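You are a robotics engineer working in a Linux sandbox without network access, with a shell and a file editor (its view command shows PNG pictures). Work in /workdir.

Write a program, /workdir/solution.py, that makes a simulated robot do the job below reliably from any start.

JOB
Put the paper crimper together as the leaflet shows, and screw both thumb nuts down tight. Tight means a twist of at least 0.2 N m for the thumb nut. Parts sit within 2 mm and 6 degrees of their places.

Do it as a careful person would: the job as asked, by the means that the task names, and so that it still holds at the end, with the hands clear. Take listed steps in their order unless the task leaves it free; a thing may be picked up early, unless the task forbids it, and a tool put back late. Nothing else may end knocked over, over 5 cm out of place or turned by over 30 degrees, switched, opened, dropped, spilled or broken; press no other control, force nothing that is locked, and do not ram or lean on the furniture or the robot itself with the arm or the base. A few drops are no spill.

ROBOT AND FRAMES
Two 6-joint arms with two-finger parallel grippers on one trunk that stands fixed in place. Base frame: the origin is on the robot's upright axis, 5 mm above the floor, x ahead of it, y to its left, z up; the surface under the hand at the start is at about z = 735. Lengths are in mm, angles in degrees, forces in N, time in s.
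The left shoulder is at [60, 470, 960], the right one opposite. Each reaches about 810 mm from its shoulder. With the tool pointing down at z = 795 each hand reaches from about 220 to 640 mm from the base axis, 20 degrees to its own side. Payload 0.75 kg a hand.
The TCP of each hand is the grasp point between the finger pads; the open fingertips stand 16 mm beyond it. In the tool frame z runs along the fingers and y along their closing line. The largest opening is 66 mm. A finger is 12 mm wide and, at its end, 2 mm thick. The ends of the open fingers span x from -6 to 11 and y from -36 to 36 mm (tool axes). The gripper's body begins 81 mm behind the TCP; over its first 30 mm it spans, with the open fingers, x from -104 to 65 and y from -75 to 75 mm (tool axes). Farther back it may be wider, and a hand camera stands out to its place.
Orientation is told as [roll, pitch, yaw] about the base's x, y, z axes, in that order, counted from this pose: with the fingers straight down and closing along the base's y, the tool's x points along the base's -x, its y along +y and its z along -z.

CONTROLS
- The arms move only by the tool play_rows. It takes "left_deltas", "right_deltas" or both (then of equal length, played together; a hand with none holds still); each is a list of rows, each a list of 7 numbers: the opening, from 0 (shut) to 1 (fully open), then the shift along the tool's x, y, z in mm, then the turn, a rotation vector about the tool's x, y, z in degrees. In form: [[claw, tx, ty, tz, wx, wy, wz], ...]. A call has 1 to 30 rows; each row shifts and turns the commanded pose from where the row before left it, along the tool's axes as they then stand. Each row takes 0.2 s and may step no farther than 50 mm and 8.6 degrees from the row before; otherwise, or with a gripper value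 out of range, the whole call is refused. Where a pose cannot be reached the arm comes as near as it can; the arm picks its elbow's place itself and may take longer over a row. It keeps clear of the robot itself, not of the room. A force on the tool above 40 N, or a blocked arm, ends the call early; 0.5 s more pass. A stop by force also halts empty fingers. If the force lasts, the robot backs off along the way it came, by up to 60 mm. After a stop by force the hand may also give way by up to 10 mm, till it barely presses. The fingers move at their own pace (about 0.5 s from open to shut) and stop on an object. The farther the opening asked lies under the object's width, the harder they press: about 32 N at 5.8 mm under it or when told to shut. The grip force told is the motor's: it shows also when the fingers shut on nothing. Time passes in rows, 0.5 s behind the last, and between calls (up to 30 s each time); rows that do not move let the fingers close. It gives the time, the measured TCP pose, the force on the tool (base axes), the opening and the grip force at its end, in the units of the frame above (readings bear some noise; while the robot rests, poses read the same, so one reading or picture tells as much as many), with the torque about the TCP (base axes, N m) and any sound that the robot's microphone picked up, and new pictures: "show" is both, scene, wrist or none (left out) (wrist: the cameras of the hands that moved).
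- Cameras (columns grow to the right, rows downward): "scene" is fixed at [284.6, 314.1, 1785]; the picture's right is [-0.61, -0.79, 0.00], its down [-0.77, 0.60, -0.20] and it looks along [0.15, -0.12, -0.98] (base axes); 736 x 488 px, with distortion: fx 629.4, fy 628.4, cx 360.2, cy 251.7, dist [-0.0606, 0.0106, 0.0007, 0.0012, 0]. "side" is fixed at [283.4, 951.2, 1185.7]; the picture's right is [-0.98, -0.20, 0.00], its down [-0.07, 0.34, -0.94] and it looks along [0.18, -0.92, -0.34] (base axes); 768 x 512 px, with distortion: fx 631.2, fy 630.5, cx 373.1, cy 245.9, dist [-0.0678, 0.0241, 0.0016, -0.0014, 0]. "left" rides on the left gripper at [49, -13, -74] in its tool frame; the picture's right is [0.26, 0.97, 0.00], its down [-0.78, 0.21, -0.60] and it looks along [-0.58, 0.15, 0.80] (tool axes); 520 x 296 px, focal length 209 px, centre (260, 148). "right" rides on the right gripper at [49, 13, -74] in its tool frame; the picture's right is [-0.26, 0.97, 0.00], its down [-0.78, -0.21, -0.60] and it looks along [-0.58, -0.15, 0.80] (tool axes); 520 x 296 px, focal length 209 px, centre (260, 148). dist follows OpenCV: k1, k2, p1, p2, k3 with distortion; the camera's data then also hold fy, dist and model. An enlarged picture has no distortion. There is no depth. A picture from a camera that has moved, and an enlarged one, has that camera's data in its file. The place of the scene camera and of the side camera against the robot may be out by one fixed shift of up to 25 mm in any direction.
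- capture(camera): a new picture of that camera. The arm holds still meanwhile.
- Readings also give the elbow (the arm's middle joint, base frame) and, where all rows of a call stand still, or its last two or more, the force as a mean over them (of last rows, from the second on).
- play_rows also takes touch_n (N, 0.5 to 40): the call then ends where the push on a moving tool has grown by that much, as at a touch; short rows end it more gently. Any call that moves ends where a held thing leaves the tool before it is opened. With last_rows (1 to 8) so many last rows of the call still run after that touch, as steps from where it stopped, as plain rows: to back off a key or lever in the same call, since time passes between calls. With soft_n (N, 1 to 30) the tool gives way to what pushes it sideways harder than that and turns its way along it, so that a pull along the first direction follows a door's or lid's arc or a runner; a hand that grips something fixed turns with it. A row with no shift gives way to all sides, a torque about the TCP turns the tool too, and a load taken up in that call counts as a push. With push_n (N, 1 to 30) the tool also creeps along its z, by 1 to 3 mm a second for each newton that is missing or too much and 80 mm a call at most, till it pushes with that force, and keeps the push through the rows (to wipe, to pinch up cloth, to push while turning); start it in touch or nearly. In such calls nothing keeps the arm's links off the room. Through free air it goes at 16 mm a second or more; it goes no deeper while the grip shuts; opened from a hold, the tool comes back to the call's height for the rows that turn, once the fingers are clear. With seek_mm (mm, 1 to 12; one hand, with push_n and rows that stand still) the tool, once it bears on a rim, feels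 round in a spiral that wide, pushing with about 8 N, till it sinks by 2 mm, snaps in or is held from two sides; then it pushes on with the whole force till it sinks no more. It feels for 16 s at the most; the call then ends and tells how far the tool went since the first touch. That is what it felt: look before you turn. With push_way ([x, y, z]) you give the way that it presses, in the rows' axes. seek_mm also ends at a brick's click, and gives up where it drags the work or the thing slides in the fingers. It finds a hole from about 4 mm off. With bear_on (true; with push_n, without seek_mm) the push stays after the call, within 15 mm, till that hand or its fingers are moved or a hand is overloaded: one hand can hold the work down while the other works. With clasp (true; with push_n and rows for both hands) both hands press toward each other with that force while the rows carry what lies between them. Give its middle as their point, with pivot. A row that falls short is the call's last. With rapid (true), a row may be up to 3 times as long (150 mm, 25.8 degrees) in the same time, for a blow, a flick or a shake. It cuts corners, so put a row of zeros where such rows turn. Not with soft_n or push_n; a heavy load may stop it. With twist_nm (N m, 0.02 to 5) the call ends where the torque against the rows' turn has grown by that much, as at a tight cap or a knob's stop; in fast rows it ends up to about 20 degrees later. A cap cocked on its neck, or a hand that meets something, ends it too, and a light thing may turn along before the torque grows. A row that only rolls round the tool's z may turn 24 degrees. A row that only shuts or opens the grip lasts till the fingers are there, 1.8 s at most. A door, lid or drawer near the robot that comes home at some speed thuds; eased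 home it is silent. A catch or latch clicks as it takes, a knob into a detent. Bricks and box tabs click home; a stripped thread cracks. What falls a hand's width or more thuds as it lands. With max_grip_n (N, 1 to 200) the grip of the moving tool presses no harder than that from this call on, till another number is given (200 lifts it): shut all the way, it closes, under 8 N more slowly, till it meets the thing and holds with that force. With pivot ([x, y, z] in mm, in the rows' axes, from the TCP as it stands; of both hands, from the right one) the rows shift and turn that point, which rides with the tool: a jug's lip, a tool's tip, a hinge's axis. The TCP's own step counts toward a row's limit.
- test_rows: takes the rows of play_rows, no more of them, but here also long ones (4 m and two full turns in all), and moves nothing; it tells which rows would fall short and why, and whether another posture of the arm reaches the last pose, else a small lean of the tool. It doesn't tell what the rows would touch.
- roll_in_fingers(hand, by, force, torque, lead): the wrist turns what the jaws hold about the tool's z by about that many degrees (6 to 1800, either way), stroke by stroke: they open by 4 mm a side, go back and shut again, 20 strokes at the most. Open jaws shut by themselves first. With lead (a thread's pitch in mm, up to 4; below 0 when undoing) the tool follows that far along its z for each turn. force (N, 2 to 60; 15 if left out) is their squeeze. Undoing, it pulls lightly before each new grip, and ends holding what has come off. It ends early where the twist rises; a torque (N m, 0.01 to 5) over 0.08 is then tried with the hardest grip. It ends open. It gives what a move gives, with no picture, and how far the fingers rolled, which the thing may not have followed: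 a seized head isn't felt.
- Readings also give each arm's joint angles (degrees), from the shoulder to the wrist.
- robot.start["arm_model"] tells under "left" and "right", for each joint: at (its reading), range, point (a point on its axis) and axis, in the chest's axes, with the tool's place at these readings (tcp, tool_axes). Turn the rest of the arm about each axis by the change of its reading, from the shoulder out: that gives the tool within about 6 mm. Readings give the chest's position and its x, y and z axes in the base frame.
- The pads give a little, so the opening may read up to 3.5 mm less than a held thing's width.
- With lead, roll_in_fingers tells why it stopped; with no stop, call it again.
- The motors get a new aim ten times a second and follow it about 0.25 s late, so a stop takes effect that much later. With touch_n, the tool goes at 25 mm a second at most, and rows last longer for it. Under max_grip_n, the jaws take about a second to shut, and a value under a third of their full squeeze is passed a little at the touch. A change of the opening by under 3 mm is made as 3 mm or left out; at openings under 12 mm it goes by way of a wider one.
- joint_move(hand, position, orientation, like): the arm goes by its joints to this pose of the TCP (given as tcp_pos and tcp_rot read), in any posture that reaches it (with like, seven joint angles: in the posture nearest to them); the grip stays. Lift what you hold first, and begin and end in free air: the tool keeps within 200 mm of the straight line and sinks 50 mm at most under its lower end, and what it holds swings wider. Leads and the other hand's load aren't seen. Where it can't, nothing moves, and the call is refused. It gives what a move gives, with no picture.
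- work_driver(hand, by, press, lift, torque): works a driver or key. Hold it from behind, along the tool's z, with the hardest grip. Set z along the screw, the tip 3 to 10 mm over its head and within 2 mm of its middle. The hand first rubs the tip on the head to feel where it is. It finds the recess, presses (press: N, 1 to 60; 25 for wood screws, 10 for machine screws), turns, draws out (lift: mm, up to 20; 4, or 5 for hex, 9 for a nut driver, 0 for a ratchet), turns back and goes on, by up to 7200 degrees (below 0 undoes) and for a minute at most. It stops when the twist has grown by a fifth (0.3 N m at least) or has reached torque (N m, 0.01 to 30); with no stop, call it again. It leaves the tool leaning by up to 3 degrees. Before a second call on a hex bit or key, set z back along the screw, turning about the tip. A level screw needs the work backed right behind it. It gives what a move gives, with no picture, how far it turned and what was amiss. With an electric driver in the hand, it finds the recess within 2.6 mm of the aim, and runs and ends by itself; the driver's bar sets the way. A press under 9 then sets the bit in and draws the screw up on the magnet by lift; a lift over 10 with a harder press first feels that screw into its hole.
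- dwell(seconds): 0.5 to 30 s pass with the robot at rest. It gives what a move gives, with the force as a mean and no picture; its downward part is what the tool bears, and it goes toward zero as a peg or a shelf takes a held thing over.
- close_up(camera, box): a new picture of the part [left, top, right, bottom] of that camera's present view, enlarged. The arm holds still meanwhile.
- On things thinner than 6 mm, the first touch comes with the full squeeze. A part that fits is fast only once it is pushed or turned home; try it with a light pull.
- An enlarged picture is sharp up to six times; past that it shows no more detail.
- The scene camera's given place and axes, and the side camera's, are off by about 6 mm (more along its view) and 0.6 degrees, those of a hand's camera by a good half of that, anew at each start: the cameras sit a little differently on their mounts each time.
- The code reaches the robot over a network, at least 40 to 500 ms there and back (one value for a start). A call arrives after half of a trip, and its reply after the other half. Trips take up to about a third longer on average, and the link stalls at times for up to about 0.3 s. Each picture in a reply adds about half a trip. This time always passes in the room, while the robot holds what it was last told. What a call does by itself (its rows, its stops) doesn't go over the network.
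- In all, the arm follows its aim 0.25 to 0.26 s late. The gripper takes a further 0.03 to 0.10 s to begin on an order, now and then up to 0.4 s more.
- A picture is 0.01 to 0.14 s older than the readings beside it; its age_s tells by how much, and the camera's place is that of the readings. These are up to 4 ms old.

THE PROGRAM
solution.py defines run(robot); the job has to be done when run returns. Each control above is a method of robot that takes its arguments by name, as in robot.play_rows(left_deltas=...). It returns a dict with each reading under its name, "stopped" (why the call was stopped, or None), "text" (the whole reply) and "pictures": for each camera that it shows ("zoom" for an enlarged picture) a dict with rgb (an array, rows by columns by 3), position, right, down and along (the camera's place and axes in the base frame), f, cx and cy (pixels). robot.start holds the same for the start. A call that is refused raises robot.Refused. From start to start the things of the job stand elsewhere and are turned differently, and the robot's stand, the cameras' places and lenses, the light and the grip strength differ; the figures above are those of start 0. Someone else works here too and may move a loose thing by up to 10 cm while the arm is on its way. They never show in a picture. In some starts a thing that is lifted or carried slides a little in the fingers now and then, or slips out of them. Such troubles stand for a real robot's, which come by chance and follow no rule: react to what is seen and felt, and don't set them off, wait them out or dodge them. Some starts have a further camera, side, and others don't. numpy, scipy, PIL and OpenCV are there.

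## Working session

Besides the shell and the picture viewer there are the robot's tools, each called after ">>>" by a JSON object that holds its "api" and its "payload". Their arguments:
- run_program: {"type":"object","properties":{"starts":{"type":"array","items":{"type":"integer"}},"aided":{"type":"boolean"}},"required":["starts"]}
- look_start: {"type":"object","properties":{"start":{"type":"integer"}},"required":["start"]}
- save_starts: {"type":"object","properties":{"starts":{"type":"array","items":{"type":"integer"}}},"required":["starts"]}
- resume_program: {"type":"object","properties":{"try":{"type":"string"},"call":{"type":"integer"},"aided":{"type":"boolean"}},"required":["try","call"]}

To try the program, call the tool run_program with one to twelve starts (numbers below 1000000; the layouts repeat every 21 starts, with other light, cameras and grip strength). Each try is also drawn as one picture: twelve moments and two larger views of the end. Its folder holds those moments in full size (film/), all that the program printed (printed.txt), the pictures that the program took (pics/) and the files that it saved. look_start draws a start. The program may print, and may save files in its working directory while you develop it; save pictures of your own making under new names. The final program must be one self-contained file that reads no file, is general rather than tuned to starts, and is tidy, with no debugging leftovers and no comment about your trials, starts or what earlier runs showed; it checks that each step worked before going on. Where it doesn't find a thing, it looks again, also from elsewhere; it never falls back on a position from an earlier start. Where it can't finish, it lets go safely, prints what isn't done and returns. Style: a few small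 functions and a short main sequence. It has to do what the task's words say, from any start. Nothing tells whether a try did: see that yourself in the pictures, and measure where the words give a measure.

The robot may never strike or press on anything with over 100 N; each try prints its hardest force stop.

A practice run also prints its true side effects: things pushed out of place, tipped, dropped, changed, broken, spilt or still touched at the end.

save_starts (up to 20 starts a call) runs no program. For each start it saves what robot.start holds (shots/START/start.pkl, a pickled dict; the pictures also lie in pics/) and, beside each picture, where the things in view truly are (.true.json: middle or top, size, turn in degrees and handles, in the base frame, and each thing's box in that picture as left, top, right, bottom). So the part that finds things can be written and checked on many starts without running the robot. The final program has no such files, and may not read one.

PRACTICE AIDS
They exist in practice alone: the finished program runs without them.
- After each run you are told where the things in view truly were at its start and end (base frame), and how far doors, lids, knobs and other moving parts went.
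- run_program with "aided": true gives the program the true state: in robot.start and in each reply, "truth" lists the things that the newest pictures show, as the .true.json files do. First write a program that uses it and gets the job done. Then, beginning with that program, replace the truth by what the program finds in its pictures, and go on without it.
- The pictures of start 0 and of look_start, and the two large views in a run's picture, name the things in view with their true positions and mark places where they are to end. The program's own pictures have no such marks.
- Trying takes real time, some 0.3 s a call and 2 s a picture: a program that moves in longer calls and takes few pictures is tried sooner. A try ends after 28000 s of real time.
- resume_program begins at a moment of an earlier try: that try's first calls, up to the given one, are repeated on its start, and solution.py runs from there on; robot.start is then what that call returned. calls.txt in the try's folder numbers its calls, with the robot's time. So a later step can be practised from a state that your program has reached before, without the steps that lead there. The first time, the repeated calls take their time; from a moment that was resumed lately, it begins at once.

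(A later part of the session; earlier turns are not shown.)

```bash
cd /workdir; cat src/a_geometry.py src/e_arm.py src/f_kinds.py src/g_cell.py
```

```text
"""Assemble the paper crimper: two rollers, two bearing blocks, the top plate and two thumb nuts.

Every part is located by fitting the edges of its model to enlarged pictures. The hand camera sees
the held part and its place together, so the arm's own errors drop out of the alignment.
Poses are 4 x 4 matrices in mm; angles are in degrees.
"""
from contextlib import suppress
from dataclasses import dataclass, replace
from itertools import islice, product

import cv2
import numpy as np
from numpy.linalg import inv, norm
from scipy.optimize import least_squares
from scipy.spatial import ConvexHull
from scipy.spatial.transform import Rotation


# ---------------------------------------------------------------- poses

LEVEL, DOWN = np.eye(4), np.diag([-1.0, 1.0, -1.0, 1.0])
UP = np.array([0.0, 0.0, 1.0])


def shift(x=0.0, y=0.0, z=0.0):
    pose = np.eye(4)
    pose[:3, 3] = x, y, z
    return pose


def turn(x=0.0, y=0.0, z=0.0):
    pose = np.eye(4)
    pose[:3, :3] = cv2.Rodrigues(np.radians([x, y, z]))[0]
    return pose


def from_step(step):
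    return shift(*step[:3]) @ turn(*step[3:])


def to_step(pose):
    return np.r_[pose[:3, 3], Rotation.from_matrix(pose[:3, :3]).as_rotvec(degrees=True)]


def apply(pose, points):
    return np.asarray(points, float) @ pose[:3, :3].T + pose[:3, 3]


def unit(vectors):
    return vectors / np.maximum(norm(vectors, axis=-1, keepdims=True), 1e-9)


def angle(a, b):
    return np.degrees(np.arccos(np.clip(unit(a) @ unit(b), -1, 1)))


def heading(vector):
    return np.degrees(np.arctan2(vector[1], vector[0]))


def placed(pose, position):
    return shift(*position - pose[:3, 3]) @ pose


def levelled(pose):
    return shift(*pose[:3, 3]) @ turn(z=heading(pose[:, 0]))


def between(start, end, share):
    return start @ from_step(share * to_step(inv(start) @ end))


class Trouble(Exception):
    """A step did not work."""
# ---------------------------------------------------------------- the arms

UPPER_ARM, FOREARM, HAND = np.array([59.6, 0.0, 300.0]), 300.0, 199.7
JOINT_RANGE = np.array([(-170, 170), (-60, 68), (32, 165), (-120, 120), (11, 120), (-165, 165)])


class Arm:
    """One arm. Its poses are true ones: the measured errors of its joints are taken out of the readings."""

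    def __init__(self, robot, name):
        model = robot.start["arm_model"][name]
        self.robot, self.name, self.side = robot, name, model["axis"][0][2]
        self.shoulder = np.add(robot.start["chest position"], model["point"][1])
        self.errors, self.trim, self.claw = np.zeros(8), np.zeros(6), 1.0
        self.note(robot.start)
        self.command = self.joints
        self.camera = Camera(robot, name, self)
        self.load, self.hold = None, None

    def note(self, reply):
        pose = shift(*reply[self.name + "_tcp_pos"])
        pose[:3, :3] = Rotation.from_euler("xyz", reply[self.name + "_tcp_rot"], degrees=True).as_matrix()
        self.joints = self.solve(pose @ DOWN)
        self.opening = reply[self.name + "_width"]
        self.twist = reply[self.name + "_wrist_torque"] @ pose[:3, 2]
        return reply

    def chain(self, q):
        return (shift(*self.shoulder) @ turn(z=q[0]) @ turn(y=q[1]) @ shift(*UPPER_ARM) @ turn(y=q[2])
                @ shift(z=FOREARM) @ turn(z=q[3]) @ turn(y=q[4]) @ turn(z=q[5]) @ shift(z=HAND))

    def wrist(self, pose):
        """Where the wrist is, from the shoulder."""
        return pose[:3, 3] - HAND * pose[:3, 2] - self.shoulder

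    def beyond(self, point, radius):
        """How far a point lies outside a circle round the shoulder, seen from above."""
        return max(norm((point - self.shoulder)[:2]) - radius, 0)

    def solve(self, pose):
        wrist = self.wrist(pose)
        upper, reach, crook = norm(UPPER_ARM), norm(wrist), angle(UPPER_ARM, UP)
        bend, lift = np.degrees(np.arccos(np.clip(
            [(reach ** 2 - upper ** 2 - FOREARM ** 2) / (2 * upper * FOREARM),
             (reach ** 2 + upper ** 2 - FOREARM ** 2) / (2 * upper * reach)], -1, 1)))
        q = [heading(wrist), angle(wrist, UP) - lift - crook, bend + crook]
        rest = (turn(z=q[0]) @ turn(y=q[1] + q[2]))[:3, :3].T @ pose[:3, :3]
        return np.array(q + [heading(rest[:, 2]), angle(rest[:, 2], UP), heading(rest[2] * (-1, 1, 0))])

    def pose_at(self, q):
        return self.chain(q + self.errors[:6]) @ turn(*self.errors[6:])

    def joints_for(self, pose):
        return self.solve(pose @ turn(*-self.errors[6:])) - self.errors[:6]

    @property
    def tool(self):
        return self.pose_at(self.joints)

    def reaches(self, *poses):
        """Whether the arm gets from pose to pose within its joints' ranges."""
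        last = None
        for pose in poses:
            if norm(self.wrist(pose)) > norm(UPPER_ARM) + FOREARM:
                return False
            q = self.joints_for(pose)
            if (q != np.clip(q, *JOINT_RANGE.T)).any() or last is not None and abs(q - last).max() > 70:
                return False
            last = q
        return True

    def lag(self, q, sense):
        """How far weight and friction leave the joints from their command as they turn one way, or stand."""
        out = norm(self.wrist(self.chain(q))[:2])
        sag = np.array([0.02, 0.0038 * out - 0.4, 0.45, 0.03, 0.05, 0.0])
        return sag + self.trim - sense * np.array([0.13, 0.0013 * out + 0.5, 0.5, 0.16, 0.25, 0.15])

    def call(self, control, command, **arguments):
        """Work a control that is to leave the joints with a command. A stop leaves them where they are."""
        reply = self.note(control(**arguments))
        if reply["stopped"] or "out of reach" in reply["text"]:
            self.command = self.joints
            raise Trouble(f"the {self.name} arm stopped: {reply['stopped'] or 'out of reach'}")
        self.command = command

    def play(self, commands):
        """Step the command through joint angles."""
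        for first in range(0, len(commands), 30):
            batch = commands[first:first + 30]
            poses = [self.chain(q) for q in [self.command] + batch]
            rows = [[self.claw, *to_step(inv(a) @ b).round(6).tolist()] for a, b in zip(poses, poses[1:])]
            self.call(self.robot.play_rows, batch[-1], **{self.name + "_deltas": rows})

    def line(self, *goals, pace=14.0):
        """Move straight from pose to pose, by about pace mm a row."""
        poses = []
        for start, goal in zip((self.tool, *goals), goals):
            step = to_step(inv(start) @ goal)
            shares = np.linspace(0, np.pi / 2, int(max(norm(step[:3]) / pace, norm(step[3:]) / 4)) + 4)[1:]
            poses += [between(start, goal, share) for share in np.sin(shares)]
        self.follow(poses)

    def follow(self, poses):
        """Go through poses, one a row, each joint led by its lag."""
        path = [self.joints] + [self.joints_for(pose) for pose in poses]
        senses = np.clip(np.diff(path, axis=0) / 0.02, -1, 1)
        commands = [q - self.lag(q, sense) for q, sense in zip(path, [0.7 * senses[0], *senses])]
        self.play(commands + commands[-1:])

    def come_again(self, goal):
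        """Small steps stick in the joints, so back off and come down afresh, learning from the miss."""
        self.line(shift(z=6) @ goal, goal)
        self.trim = np.clip(self.trim + 0.4 * (self.joints - self.joints_for(goal)), -1, 1)

    def jump(self, goal):
        """Go through free air by the joints, which also sets the command afresh; if that is refused, by rows."""
        q = self.joints_for(goal)
        pose, self.trim = self.chain(q) @ DOWN, np.zeros(6)
        try:
            self.call(self.robot.joint_move, q, hand=self.name, position=pose[:3, 3].tolist(),
                      orientation=Rotation.from_matrix(pose[:3, :3]).as_euler("xyz", degrees=True).tolist(),
                      like=np.insert(q * (self.side, 1, 1, self.side, 1, self.side), 2, 0).tolist())
        except self.robot.Refused:
            self.play(list(np.linspace(self.command, q, int(abs(q - self.command).sum() / 3) + 2)))

    def grip(self, opening):
        """Move the fingers, with the arm pressing on nothing."""
        self.claw = float(np.clip(opening / FULL_OPENING, 0, 1))
        self.play([self.joints - self.lag(self.joints, 0)] * 5)

# ---------------------------------------------------------------- how things look, lie and are held

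@dataclass(eq=False)
class Grip:
    hold: np.ndarray        # the part's pose in the tool
    width: float
    cost: float
    final: bool             # good enough to put the part in its place with


@dataclass(eq=False)
class Kind:
    name: str
    shape: Shape
    tint: tuple             # least and most of log(red / green) and log(blue / green), against the bench
    patch: tuple            # length, width and height above the table of what shows that tint from above
    rests: list             # the ways it may lie, from the middle of that patch
    grips: list = ()
    twins: list = ()        # turns that leave it fit for its place
    entry: float = 0.0      # its height above its place where it may first catch on the frame
    sides: list = ()        # directions in it that may point up half way through turning it over
    darkest: float = 0.2    # its least brightness against the bench
    faintest: float = 0.2   # how much more of that tint its patch has than what is round it, at the least
    likely: float = 0.45    # the score of a fit that will do where it is expected
    found: float = 0.56     # and the one that tells it from all else of its colour and size

    @property
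    def small(self):
        return np.ptp(self.shape.corners) < 30


def holding(attitude, lean, depth, point=(0, 0, 0), x=TIP[0]):
    """The hold with a point of the part depth mm behind the fingertips, the tool leaning about its closing line."""
    return shift(x, 0, TIP[2] - depth) @ turn(y=lean) @ DOWN @ attitude @ inv(shift(*point))


def roller_grips(middle):
    """By the barrel or, where that is hemmed in, by an end of the shaft."""
    return [Grip(holding(turn(z=end) @ turn(x=spin), lean, depth, (x, 0, 0), 1), width, cost, lean == end == cost == 0)
            for x, depth, width, cost in ((middle, 7, 30, 0), (-44, 3, 10, 25), (44, 3, 10, 25))
            for end, spin, lean in product((0, 180), range(-40, 41, 5), range(-45, 46, 5))]


def block_grips():
    across = [Grip(holding(turn(z=side), lean, depth, (0, y, 2.5)), 20, cost, abs(lean) <= 20 and y == 0)
              for side, lean, (depth, y, cost)
              in product((-90, 90), range(-180, 180, 5), ((2, 0, 0), (0, 0, 1), (2, -7, 6), (2, 7, 6)))]
    return across + [Grip(holding(turn(x=side), lean, 2), 16, 2, False)
                     for side, lean in product((-90, 90), range(-180, 180, 5))]


def plate_grips():
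    return [Grip(holding(turn(z=end), lean, depth), 54, cost, -15 <= lean <= 35)
            for end, lean, (depth, cost) in product((0, 180), range(-45, 46, 5), ((12, 0), (7, 2), (3, 4), (1.5, 10)))]


def nut_grips():
    return [Grip(holding(turn(z=yaw), lean, depth + 3.5 * (lean == 0), (0, 0, 3)), 26, cost, lean == 0)
            for yaw, lean, (depth, cost) in product(range(0, 360, 15), range(-180, 180, 5), ((3, 0), (1, 8)))]


def post_grips(cost, width, attitude, *points):
    """Grips by which the frame or the board can be slid over the table, at points in their order of preference."""
    return [Grip(holding(turn(z=side) @ attitude, lean, 0, point), width, cost + 8 * rank, False)
            for (rank, point), side, lean in product(enumerate(points), (0, 180), range(-45, 46, 5))]


def rough_grips(shape, pose):
    """Grips of a small part as it lies, from all sides; deep ones are best."""
    def width(way):
        return np.ptp(apply(way, shape.corners)[:, 1])

    narrowest = min(spun([placed(pose, np.zeros(3))], 1, 180), key=width)
    return [Grip(holding(way, lean, depth), width(way), cost + (width(way) - width(narrowest)) / 2, False)
            for way, lean, (depth, cost)
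            in product(spun([narrowest], 15), range(-50, 51, 5), ((5, 0), (2, 15), (0, 30)))]


def spun(attitudes, step, end=360):
    return [turn(z=yaw) @ attitude for attitude in attitudes for yaw in range(0, end, step)]


TEAL, WHITE = (-3, -0.14, -0.3, 0.5), (0.1, 0.0)
ROLLS = [turn(x=spin) for spin in range(-60, 61, 5)]
A_LEAFLET = Kind("leaflet", LEAFLET, (0.03, 0.3, -0.05, 0.3), (420, 24, 16),
                 spun([turn(z=-3) @ shift(y=-12)], 3, 7), darkest=0.5, faintest=0.35, found=0.2)
A_FRAME = Kind("frame", FRAME, TEAL, (160, 110, 25), spun([turn(z=-30)], 6, 61),
               post_grips(0, 12, turn(z=90), (-40, 0, 36), (-40, 16, 60), (-40, -16, 60))
               + post_grips(30, 56, LEVEL, (-40, 0, 60)), found=0.38)
A_CLOSED_FRAME = replace(A_FRAME, shape=CLOSED_FRAME)
A_BOARD = Kind("parts board", BOARD, (0.19, 0.6, -0.37, -0.08), (270, 220, 8), [LEVEL],
               post_grips(0, 30, LEVEL, (-30, -6, 20), (-110, -6, 20)) + post_grips(0, 36, LEVEL, (-40, -72, 13))
               + post_grips(7, 34, turn(x=-20), (-30, -6, 25), (-110, -6, 25)))
A_DRIVE_ROLLER = Kind("drive roller", DRIVE_ROLLER, (0.7, 4, -0.6, 0.6), (18, 40, 35), spun([shift(x=-62.6)], 10),
                      roller_grips(5), ROLLS, POST_TOP - 47 + 6, likely=0.29, found=0.34)
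AN_UPPER_ROLLER = Kind("upper roller", UPPER_ROLLER, (0.05, 0.3, -0.03, 0.3), (60, 29, 32), spun([turn(z=-8)], 4, 17),
                       roller_grips(0), spun(ROLLS, 180), POST_TOP - 77 + 6, likely=0.29, found=0.34)
A_PLATE = Kind("top plate", PLATE, TEAL, (110, 54, 25), [LEVEL], plate_grips(), spun([LEVEL], 180), 20)
A_BLOCK = Kind("bearing block", BLOCK, (0.05, 0.19, -0.075, 0.05), (20, 20, 16),
               spun([LEVEL, turn(x=180)], 15, 180) + spun([turn(x=90), turn(y=90), turn(x=28), turn(y=28)], 15),
               block_grips(), spun([LEVEL], 180), 16, [(0, 1, 0), (0, -1, 0)])
A_NUT = Kind("thumb nut", NUT, (0.1, 0.75, -3, -0.38), (22, 22, 16),
             [LEVEL, turn(y=180)] + spun([turn(y=25), turn(y=155)], 24)
             + spun([turn(y=54), turn(y=78), turn(y=90)], 12),
             nut_grips(), spun([LEVEL], 15), 12, ring(1, 0), found=0.45)
# ---------------------------------------------------------------- what stands where

BENCH = np.dstack(np.meshgrid(np.arange(190.0, 830, 2), np.arange(-560.0, 600, 2), indexing="ij"))
LOOSE = [A_DRIVE_ROLLER, AN_UPPER_ROLLER, A_PLATE, A_NUT, A_NUT, A_BLOCK, A_BLOCK]


@dataclass(eq=False)
class Thing:
    kind: Kind
    pose: np.ndarray = None
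    seat: np.ndarray = None     # its pose in the frame, once it is put in
    slid_from: tuple = ()


class Cell:
    """The robot and what is known about the things before it."""

    def __init__(self, robot):
        self.robot, self.table, self.scene = robot, 735.0, Camera(robot, "scene")
        self.arms = self.left, self.right = Arm(robot, "left"), Arm(robot, "right")
        self.things = [Thing(kind) for kind in [A_LEAFLET, A_FRAME, A_BOARD] + LOOSE]
        self.leaflet, self.frame, self.board = self.things[:3]
        self.empty_spots, self.unknown = [], np.zeros(BENCH.shape[:2], bool)

    @property
    def lead(self):
        """The arm that puts the parts in. The other one, if it takes part, brings them within its reach."""
        return self.arms[0]

    @property
    def aside(self):
        """How far the work lies from the middle of the robot."""
        return np.array([0, -300 * (self.lead is self.right)])

    @property
    def bench(self):
        return BENCH + self.aside

    def loose(self, kind):
        return [thing for thing in self.things if thing.kind is kind and thing.seat is None]

    def missing(self):
        return [thing for thing in self.things if thing.pose is None and thing not in (self.left.load, self.right.load)]

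    def lying(self):
        return [thing for thing in self.things if thing.kind in LOOSE and thing.seat is None and thing.pose is not None]

    def misses_at(self, pose):
        """How often a hand's camera has found nothing there."""
        return sum(norm(pose[:2, 3] - spot) < 12 for spot in self.empty_spots)

    def carried_by(self, base):
        """The parts that go along with the frame or the board."""
        fitted = [part for part in self.things if part.seat is not None and base is self.frame]
        return fitted + [part for part in self.lying()
                         if base.kind.shape.depth(np.r_[(inv(base.pose) @ part.pose)[:2, 3], 4]) > 0]

    def solids(self, *but):
        return [(thing.kind.shape, thing.pose if thing.seat is None else self.frame.pose @ thing.seat)
                for thing in self.things
                if (thing if thing.seat is None else self.frame).pose is not None and thing not in but]

    def blockers(self, arm, thing):
        """What may hide a thing from a hand's camera."""
        near = [(shape, pose) for shape, pose in self.solids(thing, arm.load, self.leaflet, self.board)
                if norm((pose - arm.tool)[:2, 3]) < 200]
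        held = [(arm.load.kind.shape, arm.tool @ arm.hold)] if arm.load not in (None, thing) else []
        return arm.camera.fingers + held + near

    def landed(self, thing, pose, way=UP, start=10.0):
        """The pose moved down along a way, from start mm higher, till it rests on something. Rollers tip too."""
        shape, way = thing.kind.shape, way / way[2]
        under = [(BOARD_AS_SUPPORT if other is BOARD else other, place)
                 for other, place in self.solids(thing, self.leaflet) if thing.kind in LOOSE]

        def dropped(pose):
            height, bottom = start, self.table - lowest(shape, pose)
            while height > bottom and (room := gap([(shape, shift(*height * way) @ pose)], under)) > -1.0:
                height -= max(room, 0.5)
            return shift(*(height + 1.0 if height > bottom else bottom) * way) @ pose

        rest = dropped(levelled(pose) if shape.shiny else pose)
        for tip in (-4, 4) if shape.shiny else ():
            while (tipped := dropped(rest @ turn(y=tip)))[2, 3] < rest[2, 3] - 0.3:
                rest = tipped
        return rest


def tints(view, spots, level, known, darkest):
    """The bench as from straight above: log(red / green) and log(blue / green) against its own colour.

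    Known solids and what is too dark or too aslant are left out. Small spots that outshine the bench count as white.
    """
    points, free = np.insert(spots, 2, level, axis=2), np.ones(view.rgb.shape[:2], np.uint8)
    for shape, pose in known:
        cv2.fillConvexPoly(free, cv2.convexHull(view.project(apply(pose, shape.corners)).round().astype(np.int32)), 0)
    rgb, free = (cv2.remap(image, view.project(points).astype(np.float32), None, cv2.INTER_LINEAR)
                 for image in (view.rgb, cv2.erode(free, None)))
    free = (free > 0) & (norm(spots - view.pose[:2, 3], axis=2) < 1.25 * (view.pose[2, 3] - level))
    greenness = (rgb[..., 1] + 8.0) / (rgb[..., 0] + 8.0)
    mat = rgb[free & (abs(greenness - np.percentile(greenness[free], 70)) < 0.08)]
    rgb[~free] = bench = np.median(mat[mat[:, 1] >= np.median(mat[:, 1])], axis=0)
    colours = np.log((rgb + 8.0) / (bench + 8.0))
    tint = (colours[..., ::2] - colours[..., 1:2]) * (colours.max(2, keepdims=True) > np.log(darkest))
    tint[((colours > 0.03) & (rgb > 1.12 * cv2.medianBlur(rgb, 31))).all(2)] = WHITE
    return tint


def patches(cell, camera, view, kind):
    """Poses of the patches of a kind's colour and size that no known thing accounts for, likeliest first."""
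    length, width, height = kind.patch
    known = camera.fingers + cell.solids(cell.board, None if kind.tint == TEAL else cell.frame)
    tint = tints(view, cell.bench, cell.table + height, known, kind.darkest)
    mask = ((tint > kind.tint[::2]) & (tint < kind.tint[1::2])).all(2).astype(np.float32)
    reach = int(np.hypot(length, width) / 4) + 7
    across = 2 * np.dstack(np.mgrid[-reach:reach + 1, -reach:reach + 1])
    yaws, slack, answers = range(-180, 0, 6 if length != width else 180), max(width / 16, 2), []
    for yaw in yaws:
        outside = (abs(across @ turn(z=yaw)[:2, :2]) - (length / 2, width / 2)).max(2)
        inner, rim = outside <= 0, (outside > slack) & (outside < slack + 10)
        answers.append(cv2.filter2D(mask, -1, inner / inner.sum() - rim / rim.sum()))
    answer, turns = np.max(answers, axis=0), np.argmax(answers, axis=0)
    for _ in range(9):
        at = np.unravel_index(answer.argmax(), answer.shape)
        if answer[at] < kind.faintest:
            return
        yield shift(*cell.bench[at], cell.table + height) @ turn(z=yaws[turns[at]])
        answer[norm(BENCH - BENCH[at], axis=2) < 0.4 * (length + width)] = 0


def recognise(cell, camera, thing, patch):
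    """Look closely at a patch. Gives the pose that the thing has if it is there, and its score.

    The scene camera is trusted less at a spot each time that a hand's camera has found nothing there.
    """
    kind, way = thing.kind, camera.pose[:3, 3] - patch[:3, 3]
    guesses = [standing(kind.shape, patch @ rest, cell.table) for rest in kind.rests]
    if kind in LOOSE:
        first = cell.landed(thing, patch @ kind.rests[0], way, 130)
        guesses = [placed(rest, first[:3, 3]) if kind.small else cell.landed(thing, patch @ rest, way, 30)
                   for rest in kind.rests]
    span = max(kind.patch[0] / 5, 7) / unit(way)[2] ** 2
    view = camera.look([apply(guess, box(*zip(*kind.shape.bounds))) for guess in guesses], 11 + span / 2)
    pose, score = match(view, kind.shape, guesses, span, camera.fingers, (10 + norm(way) / 40, 8))
    score *= min(1.3 * share_in_view(view, kind.shape, pose, camera.fingers), 1)
    pose = cell.landed(thing, levelled(pose) if angle(pose[:3, 2], UP) < 7 else pose, way, 40)
    return pose, score - 0.07 * cell.misses_at(pose) * (camera is cell.scene)


def search(cell, camera):
    """Look over the bench for the things whose places are not known, and note where else it is not bare."""
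    top = np.insert(cell.bench, 2, cell.table, axis=2)
    view = camera.look(top[::20, ::20], 100)
    for kind in dict.fromkeys(thing.kind for thing in cell.missing()):
        missing = [thing for thing in cell.missing() if thing.kind is kind]
        finds = [recognise(cell, camera, missing[0], patch) for patch in patches(cell, camera, view, kind)]
        for pose, score in best(finds, len(finds)):
            others = cell.solids(cell.board, cell.leaflet)
            taken = gap([(kind.shape, pose)], others) < -4 or any(norm((pose - at)[:3, 3]) < 12 for _, at in others)
            if missing and score > kind.found and not taken:
                missing.pop().pose = pose
    if camera is cell.scene:
        unseen = (abs(view.project(top) / view.size - 0.5) > 0.5).any(2)
        cell.unknown = unseen | (norm(tints(view, cell.bench, cell.table, cell.solids(), 0.01), axis=2) > 0.08)
```

```bash
cd /workdir; cat src/h_travel.py src/i_plan.py
```

```text
# ---------------------------------------------------------------- getting about

WRIST_HEIGHT, WRIST_REACH = 385.0, 555.0


def above(cell, arm, pose):
    """The pose lifted to where the hand clears everything in any attitude."""
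    wrist = arm.wrist(pose)
    inward = wrist[:2] * min(WRIST_REACH / norm(wrist[:2]) - 1, 0)
    return shift(*inward, max(cell.table + WRIST_HEIGHT - arm.shoulder[2] - wrist[2], 0)) @ pose


def rise(cell, arm):
    high = above(cell, arm, arm.tool)
    if high[2, 3] - arm.tool[2, 3] > 25:
        arm.line(high, pace=20)


def park(cell, *arms):
    """Fold arms up where they hide nothing from the scene camera."""
    for arm in arms:
        fold = shift(240, 45) if arm is cell.left else turn(z=90 * (arm is cell.lead)) @ shift(240)
        place = above(cell, arm, shift(*arm.shoulder) @ fold @ DOWN)
        if norm((place - arm.tool)[:3, 3]) > 40:
            rise(cell, arm)
            arm.jump(place)


def travel(cell, arm, goal):
    park(cell, cell.right if arm is cell.left else cell.left)
    rise(cell, arm)
    arm.jump(above(cell, arm, goal))
    arm.line(goal, pace=20)


def hand(tool, opening):
    return fingers(tool, opening) + [(HAND_BODY, tool)]


def clearance(cell, solids, *but):
    """How far some solids are from the robot's trunk, the things and the table, whose height is known best."""
    over_table = min(lowest(*solid) for solid in solids) - cell.table
    return min(3 * over_table, gap(solids, cell.solids(*but) + [(TRUNK, LEVEL)]))


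def viewpoints(cell, arm, point, distance):
    """Poses of the open hand from which its camera sees a point between the fingers, the most upright first."""
    sight = arm.camera.mount[:3, 3] + distance * unit(TIP - arm.camera.mount[:3, 3])
    toward = shift(*point) @ turn(z=heading(point - arm.shoulder))
    for lean, roll, yaw in product((0, -15, 15, -30, -45), (0, 15, -15), (0, 30, -30, 60, -60, 90, -90)):
        tool = toward @ turn(roll, lean) @ turn(z=yaw) @ DOWN @ inv(shift(*sight))
        if arm.reaches(tool, above(cell, arm, tool)) and clearance(cell, hand(tool, FULL_OPENING)) > 14:
            yield tool


def sight(cell, arm, thing, guesses, span, in_doubt=False):
    """Measure a thing's pose with a hand's camera, starting from the likeliest guess."""
    shape, blockers = thing.kind.shape, cell.blockers(arm, thing)
    plane = arm.tool @ turn(x=90) if thing is arm.load else LEVEL
    view = arm.camera.look(apply(guesses[0], shape.corners), span + 4)
    pose, score = match(view, shape, guesses[:1], span, blockers, plane=plane)
    if len(guesses) > 1:
        move, span = (shift(*(pose - guesses[0])[:3, 3]), 8) if score > thing.kind.likely else (LEVEL, span)
        other = match(view, shape, [move @ guess for guess in guesses[1:]], span, blockers, plane=plane)
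        pose, score = fullest(view, shape, [(pose, score + 0.02), other], blockers)
    may_be_tipped = not shape.shiny or in_doubt and len(guesses) > 1
    if may_be_tipped and 1 < score / thing.kind.likely < 1.75:
        pose, score = refit(view, shape, pose, score, blockers)
    if score < thing.kind.likely * (1.2 if in_doubt else 1):
        raise Trouble(f"the {thing.kind.name} is not where it was expected")
    return pose


# ---------------------------------------------------------------- measuring the robot's own errors

def calibrate_camera(arm):
    """Find how the hand's camera sits from the dark outline of the open fingers."""
    tips = Shape([shape.bodies[0] + pose[:3, 3] for shape, pose in fingers(LEVEL, arm.opening)], 0.5)
    tips.sharp[:] = False
    for depths in (range(-21, 22, 3), [0]):
        view = arm.camera.look(apply(arm.tool, box([0], (-45, 45), (0, 16))), 8)
        grey = view.rgb.mean(2)
        dark, light = np.percentile(grey, (2, 70))
        view.rgb = np.dstack([255 * np.clip((grey - dark) / (light - dark), 0.25, 0.7)] * 3)
        guesses = [slide(view, tips, shift(*depth * view.pose[:3, 2]) @ arm.tool, 14, plane=view.pose)[0]
                   for depth in depths]
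        pose, score = best(fit(view, tips, guess, reaches=(30, 20, 12, 8, 5, 3, 2, 2), slack=(8, 0.4))
                           for guess in [arm.tool] + guesses)[0]
        if score < 0.65:
            raise Trouble(f"the {arm.name} camera does not make out its fingers")
        arm.camera.mount = inv(pose) @ view.pose


def sightings(cell, arm, thing, count):
    """Measure a thing from unlike postures. Gives the joint readings, each with the thing's pose in the tool."""
    middle = apply(thing.pose, np.mean(thing.kind.shape.bounds, axis=0))
    poses = [tool for distance in (220, 270) for tool in viewpoints(cell, arm, middle, distance)
             if tool[2, 3] > cell.table + 165]
    postures, used, found = [arm.joints_for(tool) * (2, 1, 1, 1, 1, 0.4) for tool in poses], [], []
    while len(found) < count and len(used) < min(2 * count, len(poses)):
        k = np.argmax([min((norm(q - other) for other in used), default=0) for q in postures])
        used.append(postures[k])
        travel(cell, arm, poses[k])
        view = arm.camera.look(apply(thing.pose, thing.kind.shape.corners), 35)
        pose = levelled(thing.pose)
        for span in (50, 12):
            pose, score = match(view, thing.kind.shape, nudged(view, pose), span, arm.camera.fingers, (30, 10))
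        if score > 0.6:
            found.append((arm, arm.joints, thing, inv(arm.tool) @ pose))
    return found


def calibrate_arms(cell, marks):
    """Find the joints' errors and the table's height from views of two level things, and with them their poses."""
    seen = []
    for arm, near, far in zip(cell.arms, marks, marks[::-1]):
        across = sightings(cell, arm, far, 3)
        seen += across + sightings(cell, arm, near, 7 - len(across))
    if len(seen) < 5 * len(cell.arms) or len({(arm, mark) for arm, _, mark, _ in seen}) <= len(cell.arms):
        raise Trouble("the hands' cameras make out too little")
    rough = {mark: levelled(mark.pose) for mark in marks}
    spread = np.r_[np.tile([1, 1, 1, 2.5, 2.5, 1.5, 0.4, 0.4], 2), [100] * 8]

    def adopt(x):
        cell.left.errors, cell.right.errors = x[:8], x[8:16]
        return {mark: rough[mark] @ shift(*move[:3]) @ turn(z=move[3])
                for mark, move in zip(marks, x[16:].reshape(2, 4))}

    def misfit(x):
        poses = adopt(x)
        return np.concatenate([to_step(inv(arm.pose_at(q)) @ poses[mark] @ inv(held)) * (1, 1, 1, 5, 5, 5)
                               for arm, q, mark, held in seen] + [x / spread])

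    result = least_squares(misfit, np.zeros(24), loss="soft_l1", f_scale=2)
    if np.percentile(abs(result.fun), 90) > 5:
        adopt(np.zeros(24))
        raise Trouble("the views do not agree")
    for mark, pose in adopt(result.x).items():
        mark.pose = pose
    cell.table = cell.frame.pose[2, 3]


def calibrate_scene(cell, marks):
    """Find the scene camera's place from its view of things that the hands have measured."""
    eye, corners, seen = cell.scene.mount, box((-55, 55), (-27, 27), [0]), []
    for mark in marks:
        view = cell.scene.look(apply(mark.pose, mark.kind.shape.corners), 55)
        pose, score = match(view, mark.kind.shape, [mark.pose], 55, slack=(35, 2))
        if score < mark.kind.likely:
            raise Trouble(f"the scene camera does not make out the {mark.kind.name}")
        seen.append(apply(inv(eye) @ pose, corners))

    def misfit(x):
        due = np.array([apply(inv(eye @ from_step(x)) @ mark.pose, corners) for mark in marks])
        return np.r_[1000 * (unit(seen) - unit(due)).ravel(), (seen - due)[..., 2].ravel() / 15,
                     x / np.repeat([15, 0.6], 3)]

    cell.scene.mount = eye @ from_step(least_squares(misfit, np.zeros(6)).x)
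# ---------------------------------------------------------------- choosing a grip

STANDOFF, SPARE = 40.0, 11.0
MOST_LEAN = 56.0
LEANING = np.array([DOWN @ turn(y=lean) for lean in range(-50, 51, 5)])


@dataclass
class Move:
    cost: float
    arm: Arm = None
    grip: Grip = None
    target: np.ndarray = None   # where the thing goes: on the table or, if final, in the frame
    final: bool = False


def effort(cell, arm, tool):
    """The cost of an awkward posture; infinite out of reach."""
    lean, ready = angle(-tool[:3, 2], UP), tool @ shift(z=-STANDOFF)
    if lean > MOST_LEAN or not arm.reaches(tool, ready, above(cell, arm, ready), above(cell, arm, tool), tool):
        return np.inf
    q = arm.joints_for(tool)
    return (lean / 20) ** 2 + (q[5] / 120) ** 2 + max(25 - q[4], 0) / 5 + (max(75 - q[2], 0) / 16) ** 2


def crowding(room, wanted=6.0):
    """The cost of a tight spot; infinite where there is no room."""
    return max(wanted - room, 0) ** 2 / 2 if room > 1.0 else np.inf


def tightness(cell, pose, grip, *but):
    """The cost of what is in the hand's way as it takes or leaves a thing."""
    tool, room = pose @ inv(grip.hold), np.inf
    ready = tool @ shift(z=-STANDOFF)
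    for on_way in (tool, between(tool, ready, 0.4), ready, shift(z=25) @ tool, shift(z=60) @ tool):
        if room > 1:
            room = min(room, clearance(cell, hand(on_way, grip.width + SPARE), *but))
    return crowding(room)


def fouling(shape, grip):
    """The cost of a grip in which the thing itself is in the open hand's way."""
    return crowding(gap(hand(LEVEL, grip.width + SPARE + 4), [(shape, grip.hold)]))


def cheapest(moves, extra_cost, count=1):
    """The cheapest moves once an extra cost, slow to work out, is added."""
    kept = []
    for move in sorted(moves, key=lambda move: move.cost):
        if move.cost == np.inf or len(kept) == count and move.cost >= kept[-1].cost - 0.5:
            break
        move.cost += extra_cost(move)
        kept = sorted(kept + [move] * int(move.cost < np.inf), key=lambda move: move.cost)[:count]
    return kept


def pickups(cell, part, pose, arms, grips, count):
    moves = [Move(grip.cost + effort(cell, arm, pose @ inv(grip.hold)), arm, grip)
             for arm, grip in product(arms, grips)]
    return cheapest(moves, lambda move: max(fouling(part.kind.shape, move.grip),
                                            tightness(cell, pose, move.grip, part)), count)


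def direct_moves(cell, part, pose, seat):
    """The best way, if there is one, for the leading hand to take a part straight to its place."""
    def tool(move, height):
        return cell.frame.pose @ shift(z=height) @ move.target @ inv(move.grip.hold)

    picks = pickups(cell, part, pose, [cell.lead], [grip for grip in part.kind.grips if grip.final], 12)
    moves = [Move(pick.cost, pick.arm, pick.grip, seat @ twin, True) for twin, pick in product(part.kind.twins, picks)]
    for move in moves:
        move.cost += effort(cell, move.arm, tool(move, 0))
    return cheapest(moves, lambda move: crowding(clearance(cell, hand(tool(move, 7), move.grip.width + 6), part), 4))


def free_spots(cell, part, arm):
    """Roomy spots on the table within easy reach of an arm and of the leading one."""
    scored = []
    for x, y in product(range(270, 420, 25), np.arange(-130, 340, 30) * np.sign(cell.lead.shoulder[1])):
        pose = standing(part.kind.shape, shift(x, y) @ turn(z=-90), cell.table)
        room = gap([(part.kind.shape, pose)], cell.solids(part) + [(TRUNK, shift(56, 0, -55))], 45)
        near, around = (cell.unknown[norm(cell.bench - (x, y), axis=2) < radius].mean() for radius in (65, 140))
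        room -= 100 * (room < 10) + 300 * max(near - 0.12, 0) + 30 * max(around - 0.12, 0)
        scored.append((pose[:3, 3], room - sum(each.beyond(pose[:3, 3], 520) ** 2 / 120 for each in (arm, cell.lead))))
    return [spot for spot, _ in best(scored, 5)]


def overhang(part, attitude, grip):
    """How far the hand reaches under a held part, with a little to spare."""
    hand_bottom = min(lowest(*solid) for solid in hand(attitude @ inv(grip.hold), 0))
    return max(lowest(part.kind.shape, attitude) + 1.5 - hand_bottom, 0)


def attitudes(part, grip, ups):
    """How a held part can meet the table with one of some directions in it about up, each with its cost."""
    parts = LEANING @ grip.hold
    off = np.degrees(np.arccos(np.clip((parts[:, 2, :3] @ np.transpose(ups)).max(1), -1, 1)))
    return [(parts[k], off[k] / 2 + 16 * (1 + LEANING[k, 2, 2]))
            for k in np.flatnonzero(off < (11 if part.kind.small else 2))
            if overhang(part, parts[k], grip) < (1.5 if part.kind.small else 4)]


def put_downs(cell, part, arm, grip, choices):
    """The best places on the table for a held part, in one of some attitudes; one for each way it may face."""
    def extra_cost(move):
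        room = gap([(part.kind.shape, move.target)], cell.solids(part))
        return crowding(room - 6, 9) + tightness(cell, move.target, grip, part)

    spots, moves = free_spots(cell, part, arm), []
    choices = [(attitude, cell.table + overhang(part, attitude, grip), cost) for attitude, cost in choices]
    for yaw in range(0, 360, 30):
        targets = [(standing(part.kind.shape, placed(turn(z=yaw) @ attitude, spot), level), cost)
                   for (attitude, level, cost), spot in product(choices, spots)]
        moves += cheapest([Move(cost + effort(cell, arm, target @ inv(grip.hold)) / 2, arm, grip, target)
                           for target, cost in targets], extra_cost)
    return sorted(moves, key=lambda move: move.cost)


def staged_moves(cell, part, pose, grips, ups):
    """Ways to lay a part within the leading hand's reach with one of some directions in it up, the best first."""
    choices = {}
    for grip in grips:
        if ways := attitudes(part, grip, ups):
            choices[replace(grip, cost=grip.cost + min(cost for _, cost in ways))] = ways
    for pick in pickups(cell, part, pose, cell.arms, choices, 4):
        for move in put_downs(cell, part, pick.arm, pick.grip, choices[pick.grip]):
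            yield replace(move, cost=move.cost + pick.cost)


def plan(cell, part, seat):
    """The next move for a part: into its place, else upright onto the table, else onto its side, else elsewhere."""
    kind, upright = part.kind, [twin[2, :3] for twin in part.kind.twins]

    def direct(pose):
        return direct_moves(cell, part, pose, seat)

    def righting(pose):
        return staged_moves(cell, part, pose, kind.grips, upright)

    def tipping(pose):
        return staged_moves(cell, part, pose, kind.grips, kind.sides)

    def shifting(pose):
        return staged_moves(cell, part, pose, rough_grips(kind.shape, pose), [pose[2, :3]])

    for move in direct(part.pose):
        return move
    pairs = [(righting, direct), (tipping, righting), (shifting, righting), (tipping, shifting), (shifting, tipping)]
    for first, second in pairs if kind.small else pairs[:1]:
        ways = ((move, -move.cost - after.cost) for move in first(part.pose)
                for after in islice(second(move.target), 1))
        for move, _ in best(islice(ways, 2 if first is righting else 8)):
            return move
    raise Trouble(f"no hand can take the {kind.name}")


def way_to_let_go(cell, arm):
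    """The move that lays what a hand holds most flatly on the table, however it is held."""
    parts = [placed(part, np.zeros(3)) for part in LEANING @ arm.hold]
    choices = [(part, -3 * lowest(arm.load.kind.shape, part)) for part in parts]
    for move in put_downs(cell, arm.load, arm, Grip(arm.hold, arm.opening + 4, 0, False), choices):
        return move
    raise Trouble(f"there is no room to put the {arm.load.kind.name} down")


def slides(cell, thing, way):
    """The best move, if there is one, that slides the frame or the board by a shift."""
    ends, load = (thing.pose, way @ thing.pose), cell.carried_by(thing)

    def extra_cost(move):
        if not move.arm.reaches(*(between(*ends, share) @ inv(move.grip.hold) for share in np.linspace(0, 1, 6))):
            return np.inf
        return max(fouling(thing.kind.shape, move.grip), tightness(cell, ends[0], move.grip, thing),
                   tightness(cell, ends[1], move.grip, thing, *load))

    moves = [Move(grip.cost + sum(effort(cell, arm, pose @ inv(grip.hold)) for pose in ends) / 2, arm, grip, ends[1])
             for arm, grip in product(cell.arms, thing.kind.grips)]
    return cheapest(moves, extra_cost)


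def frame_awkwardness(cell, pose):
    """The cost of a frame that is far from its arm or in the way to a part, and of pulling it along the pads."""
    across, along = abs((inv(cell.frame.pose) @ pose)[:2, 3])
    cost = max(cell.lead.beyond(apply(pose, (*stud, 0)), 535) for stud in STUDS) / 5 + max(along - across / 2, 0) / 8
    for part in cell.lying():
        if part in cell.carried_by(cell.frame):     # the hand may have to lean back over the rollers for it
            cost += cell.lead.beyond((pose @ inv(cell.frame.pose) @ part.pose)[:3, 3], 490) / 5
            continue
        place = part.pose[:2, 3]
        cost += (25 - gap([(FRAME, pose)], [(part.kind.shape, part.pose)], 25)) / 2
        if part.kind.small or part not in cell.carried_by(cell.board):
            hand_place = place + 70 * unit(cell.lead.shoulder[:2] - place)
            cost += max((140 if part.kind.small else 185) - norm(hand_place - pose[:2, 3]), 0) / 5
    return cost


def board_awkwardness(cell, pose):
    """The cost of a board whose load is hard to reach. The plate is held best if it need not change hands."""
    cost = 0
    for part in cell.carried_by(cell.board):
        arms, reach = ([cell.lead], 655) if part.kind is A_PLATE else (cell.arms, 690 if part.kind.small else 672)
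        place = (pose @ inv(cell.board.pose) @ part.pose)[:3, 3]
        cost += min(arm.beyond(place, reach) for arm in arms) ** 2 / 70
    return cost


def handiest_way(cell, thing, awkwardness):
    """The shift by which the frame or the board is best slid; None if it is best left alone."""
    shape, start = thing.kind.shape, thing.pose
    around = [solid for solid in cell.solids() if gap([(shape, start)], [solid]) > 3] + [(TRUNK, shift(11, 0, -55))]

    def hindrance(move):
        if not slides(cell, thing, move.target):
            return np.inf
        path = [(shape, between(LEVEL, move.target, share) @ start) for share in np.linspace(0.2, 1, 6)]
        room = gap(path, around, 40)
        return max(gap([(shape, start)], around, 40) - room, 0) / 6 + 8 * (room < 2)

    moves = [Move(awkwardness(cell, start))]
    for length, bearing in product(range(30, 250, 15), range(90, 271, 15)):
        way = shift(*length * turn(z=bearing)[:3, 0])
        moves.append(Move(4 + length / 50 + awkwardness(cell, way @ start), target=way))
    return cheapest(moves, lambda move: 0 if move.target is None else hindrance(move))[0].target
```

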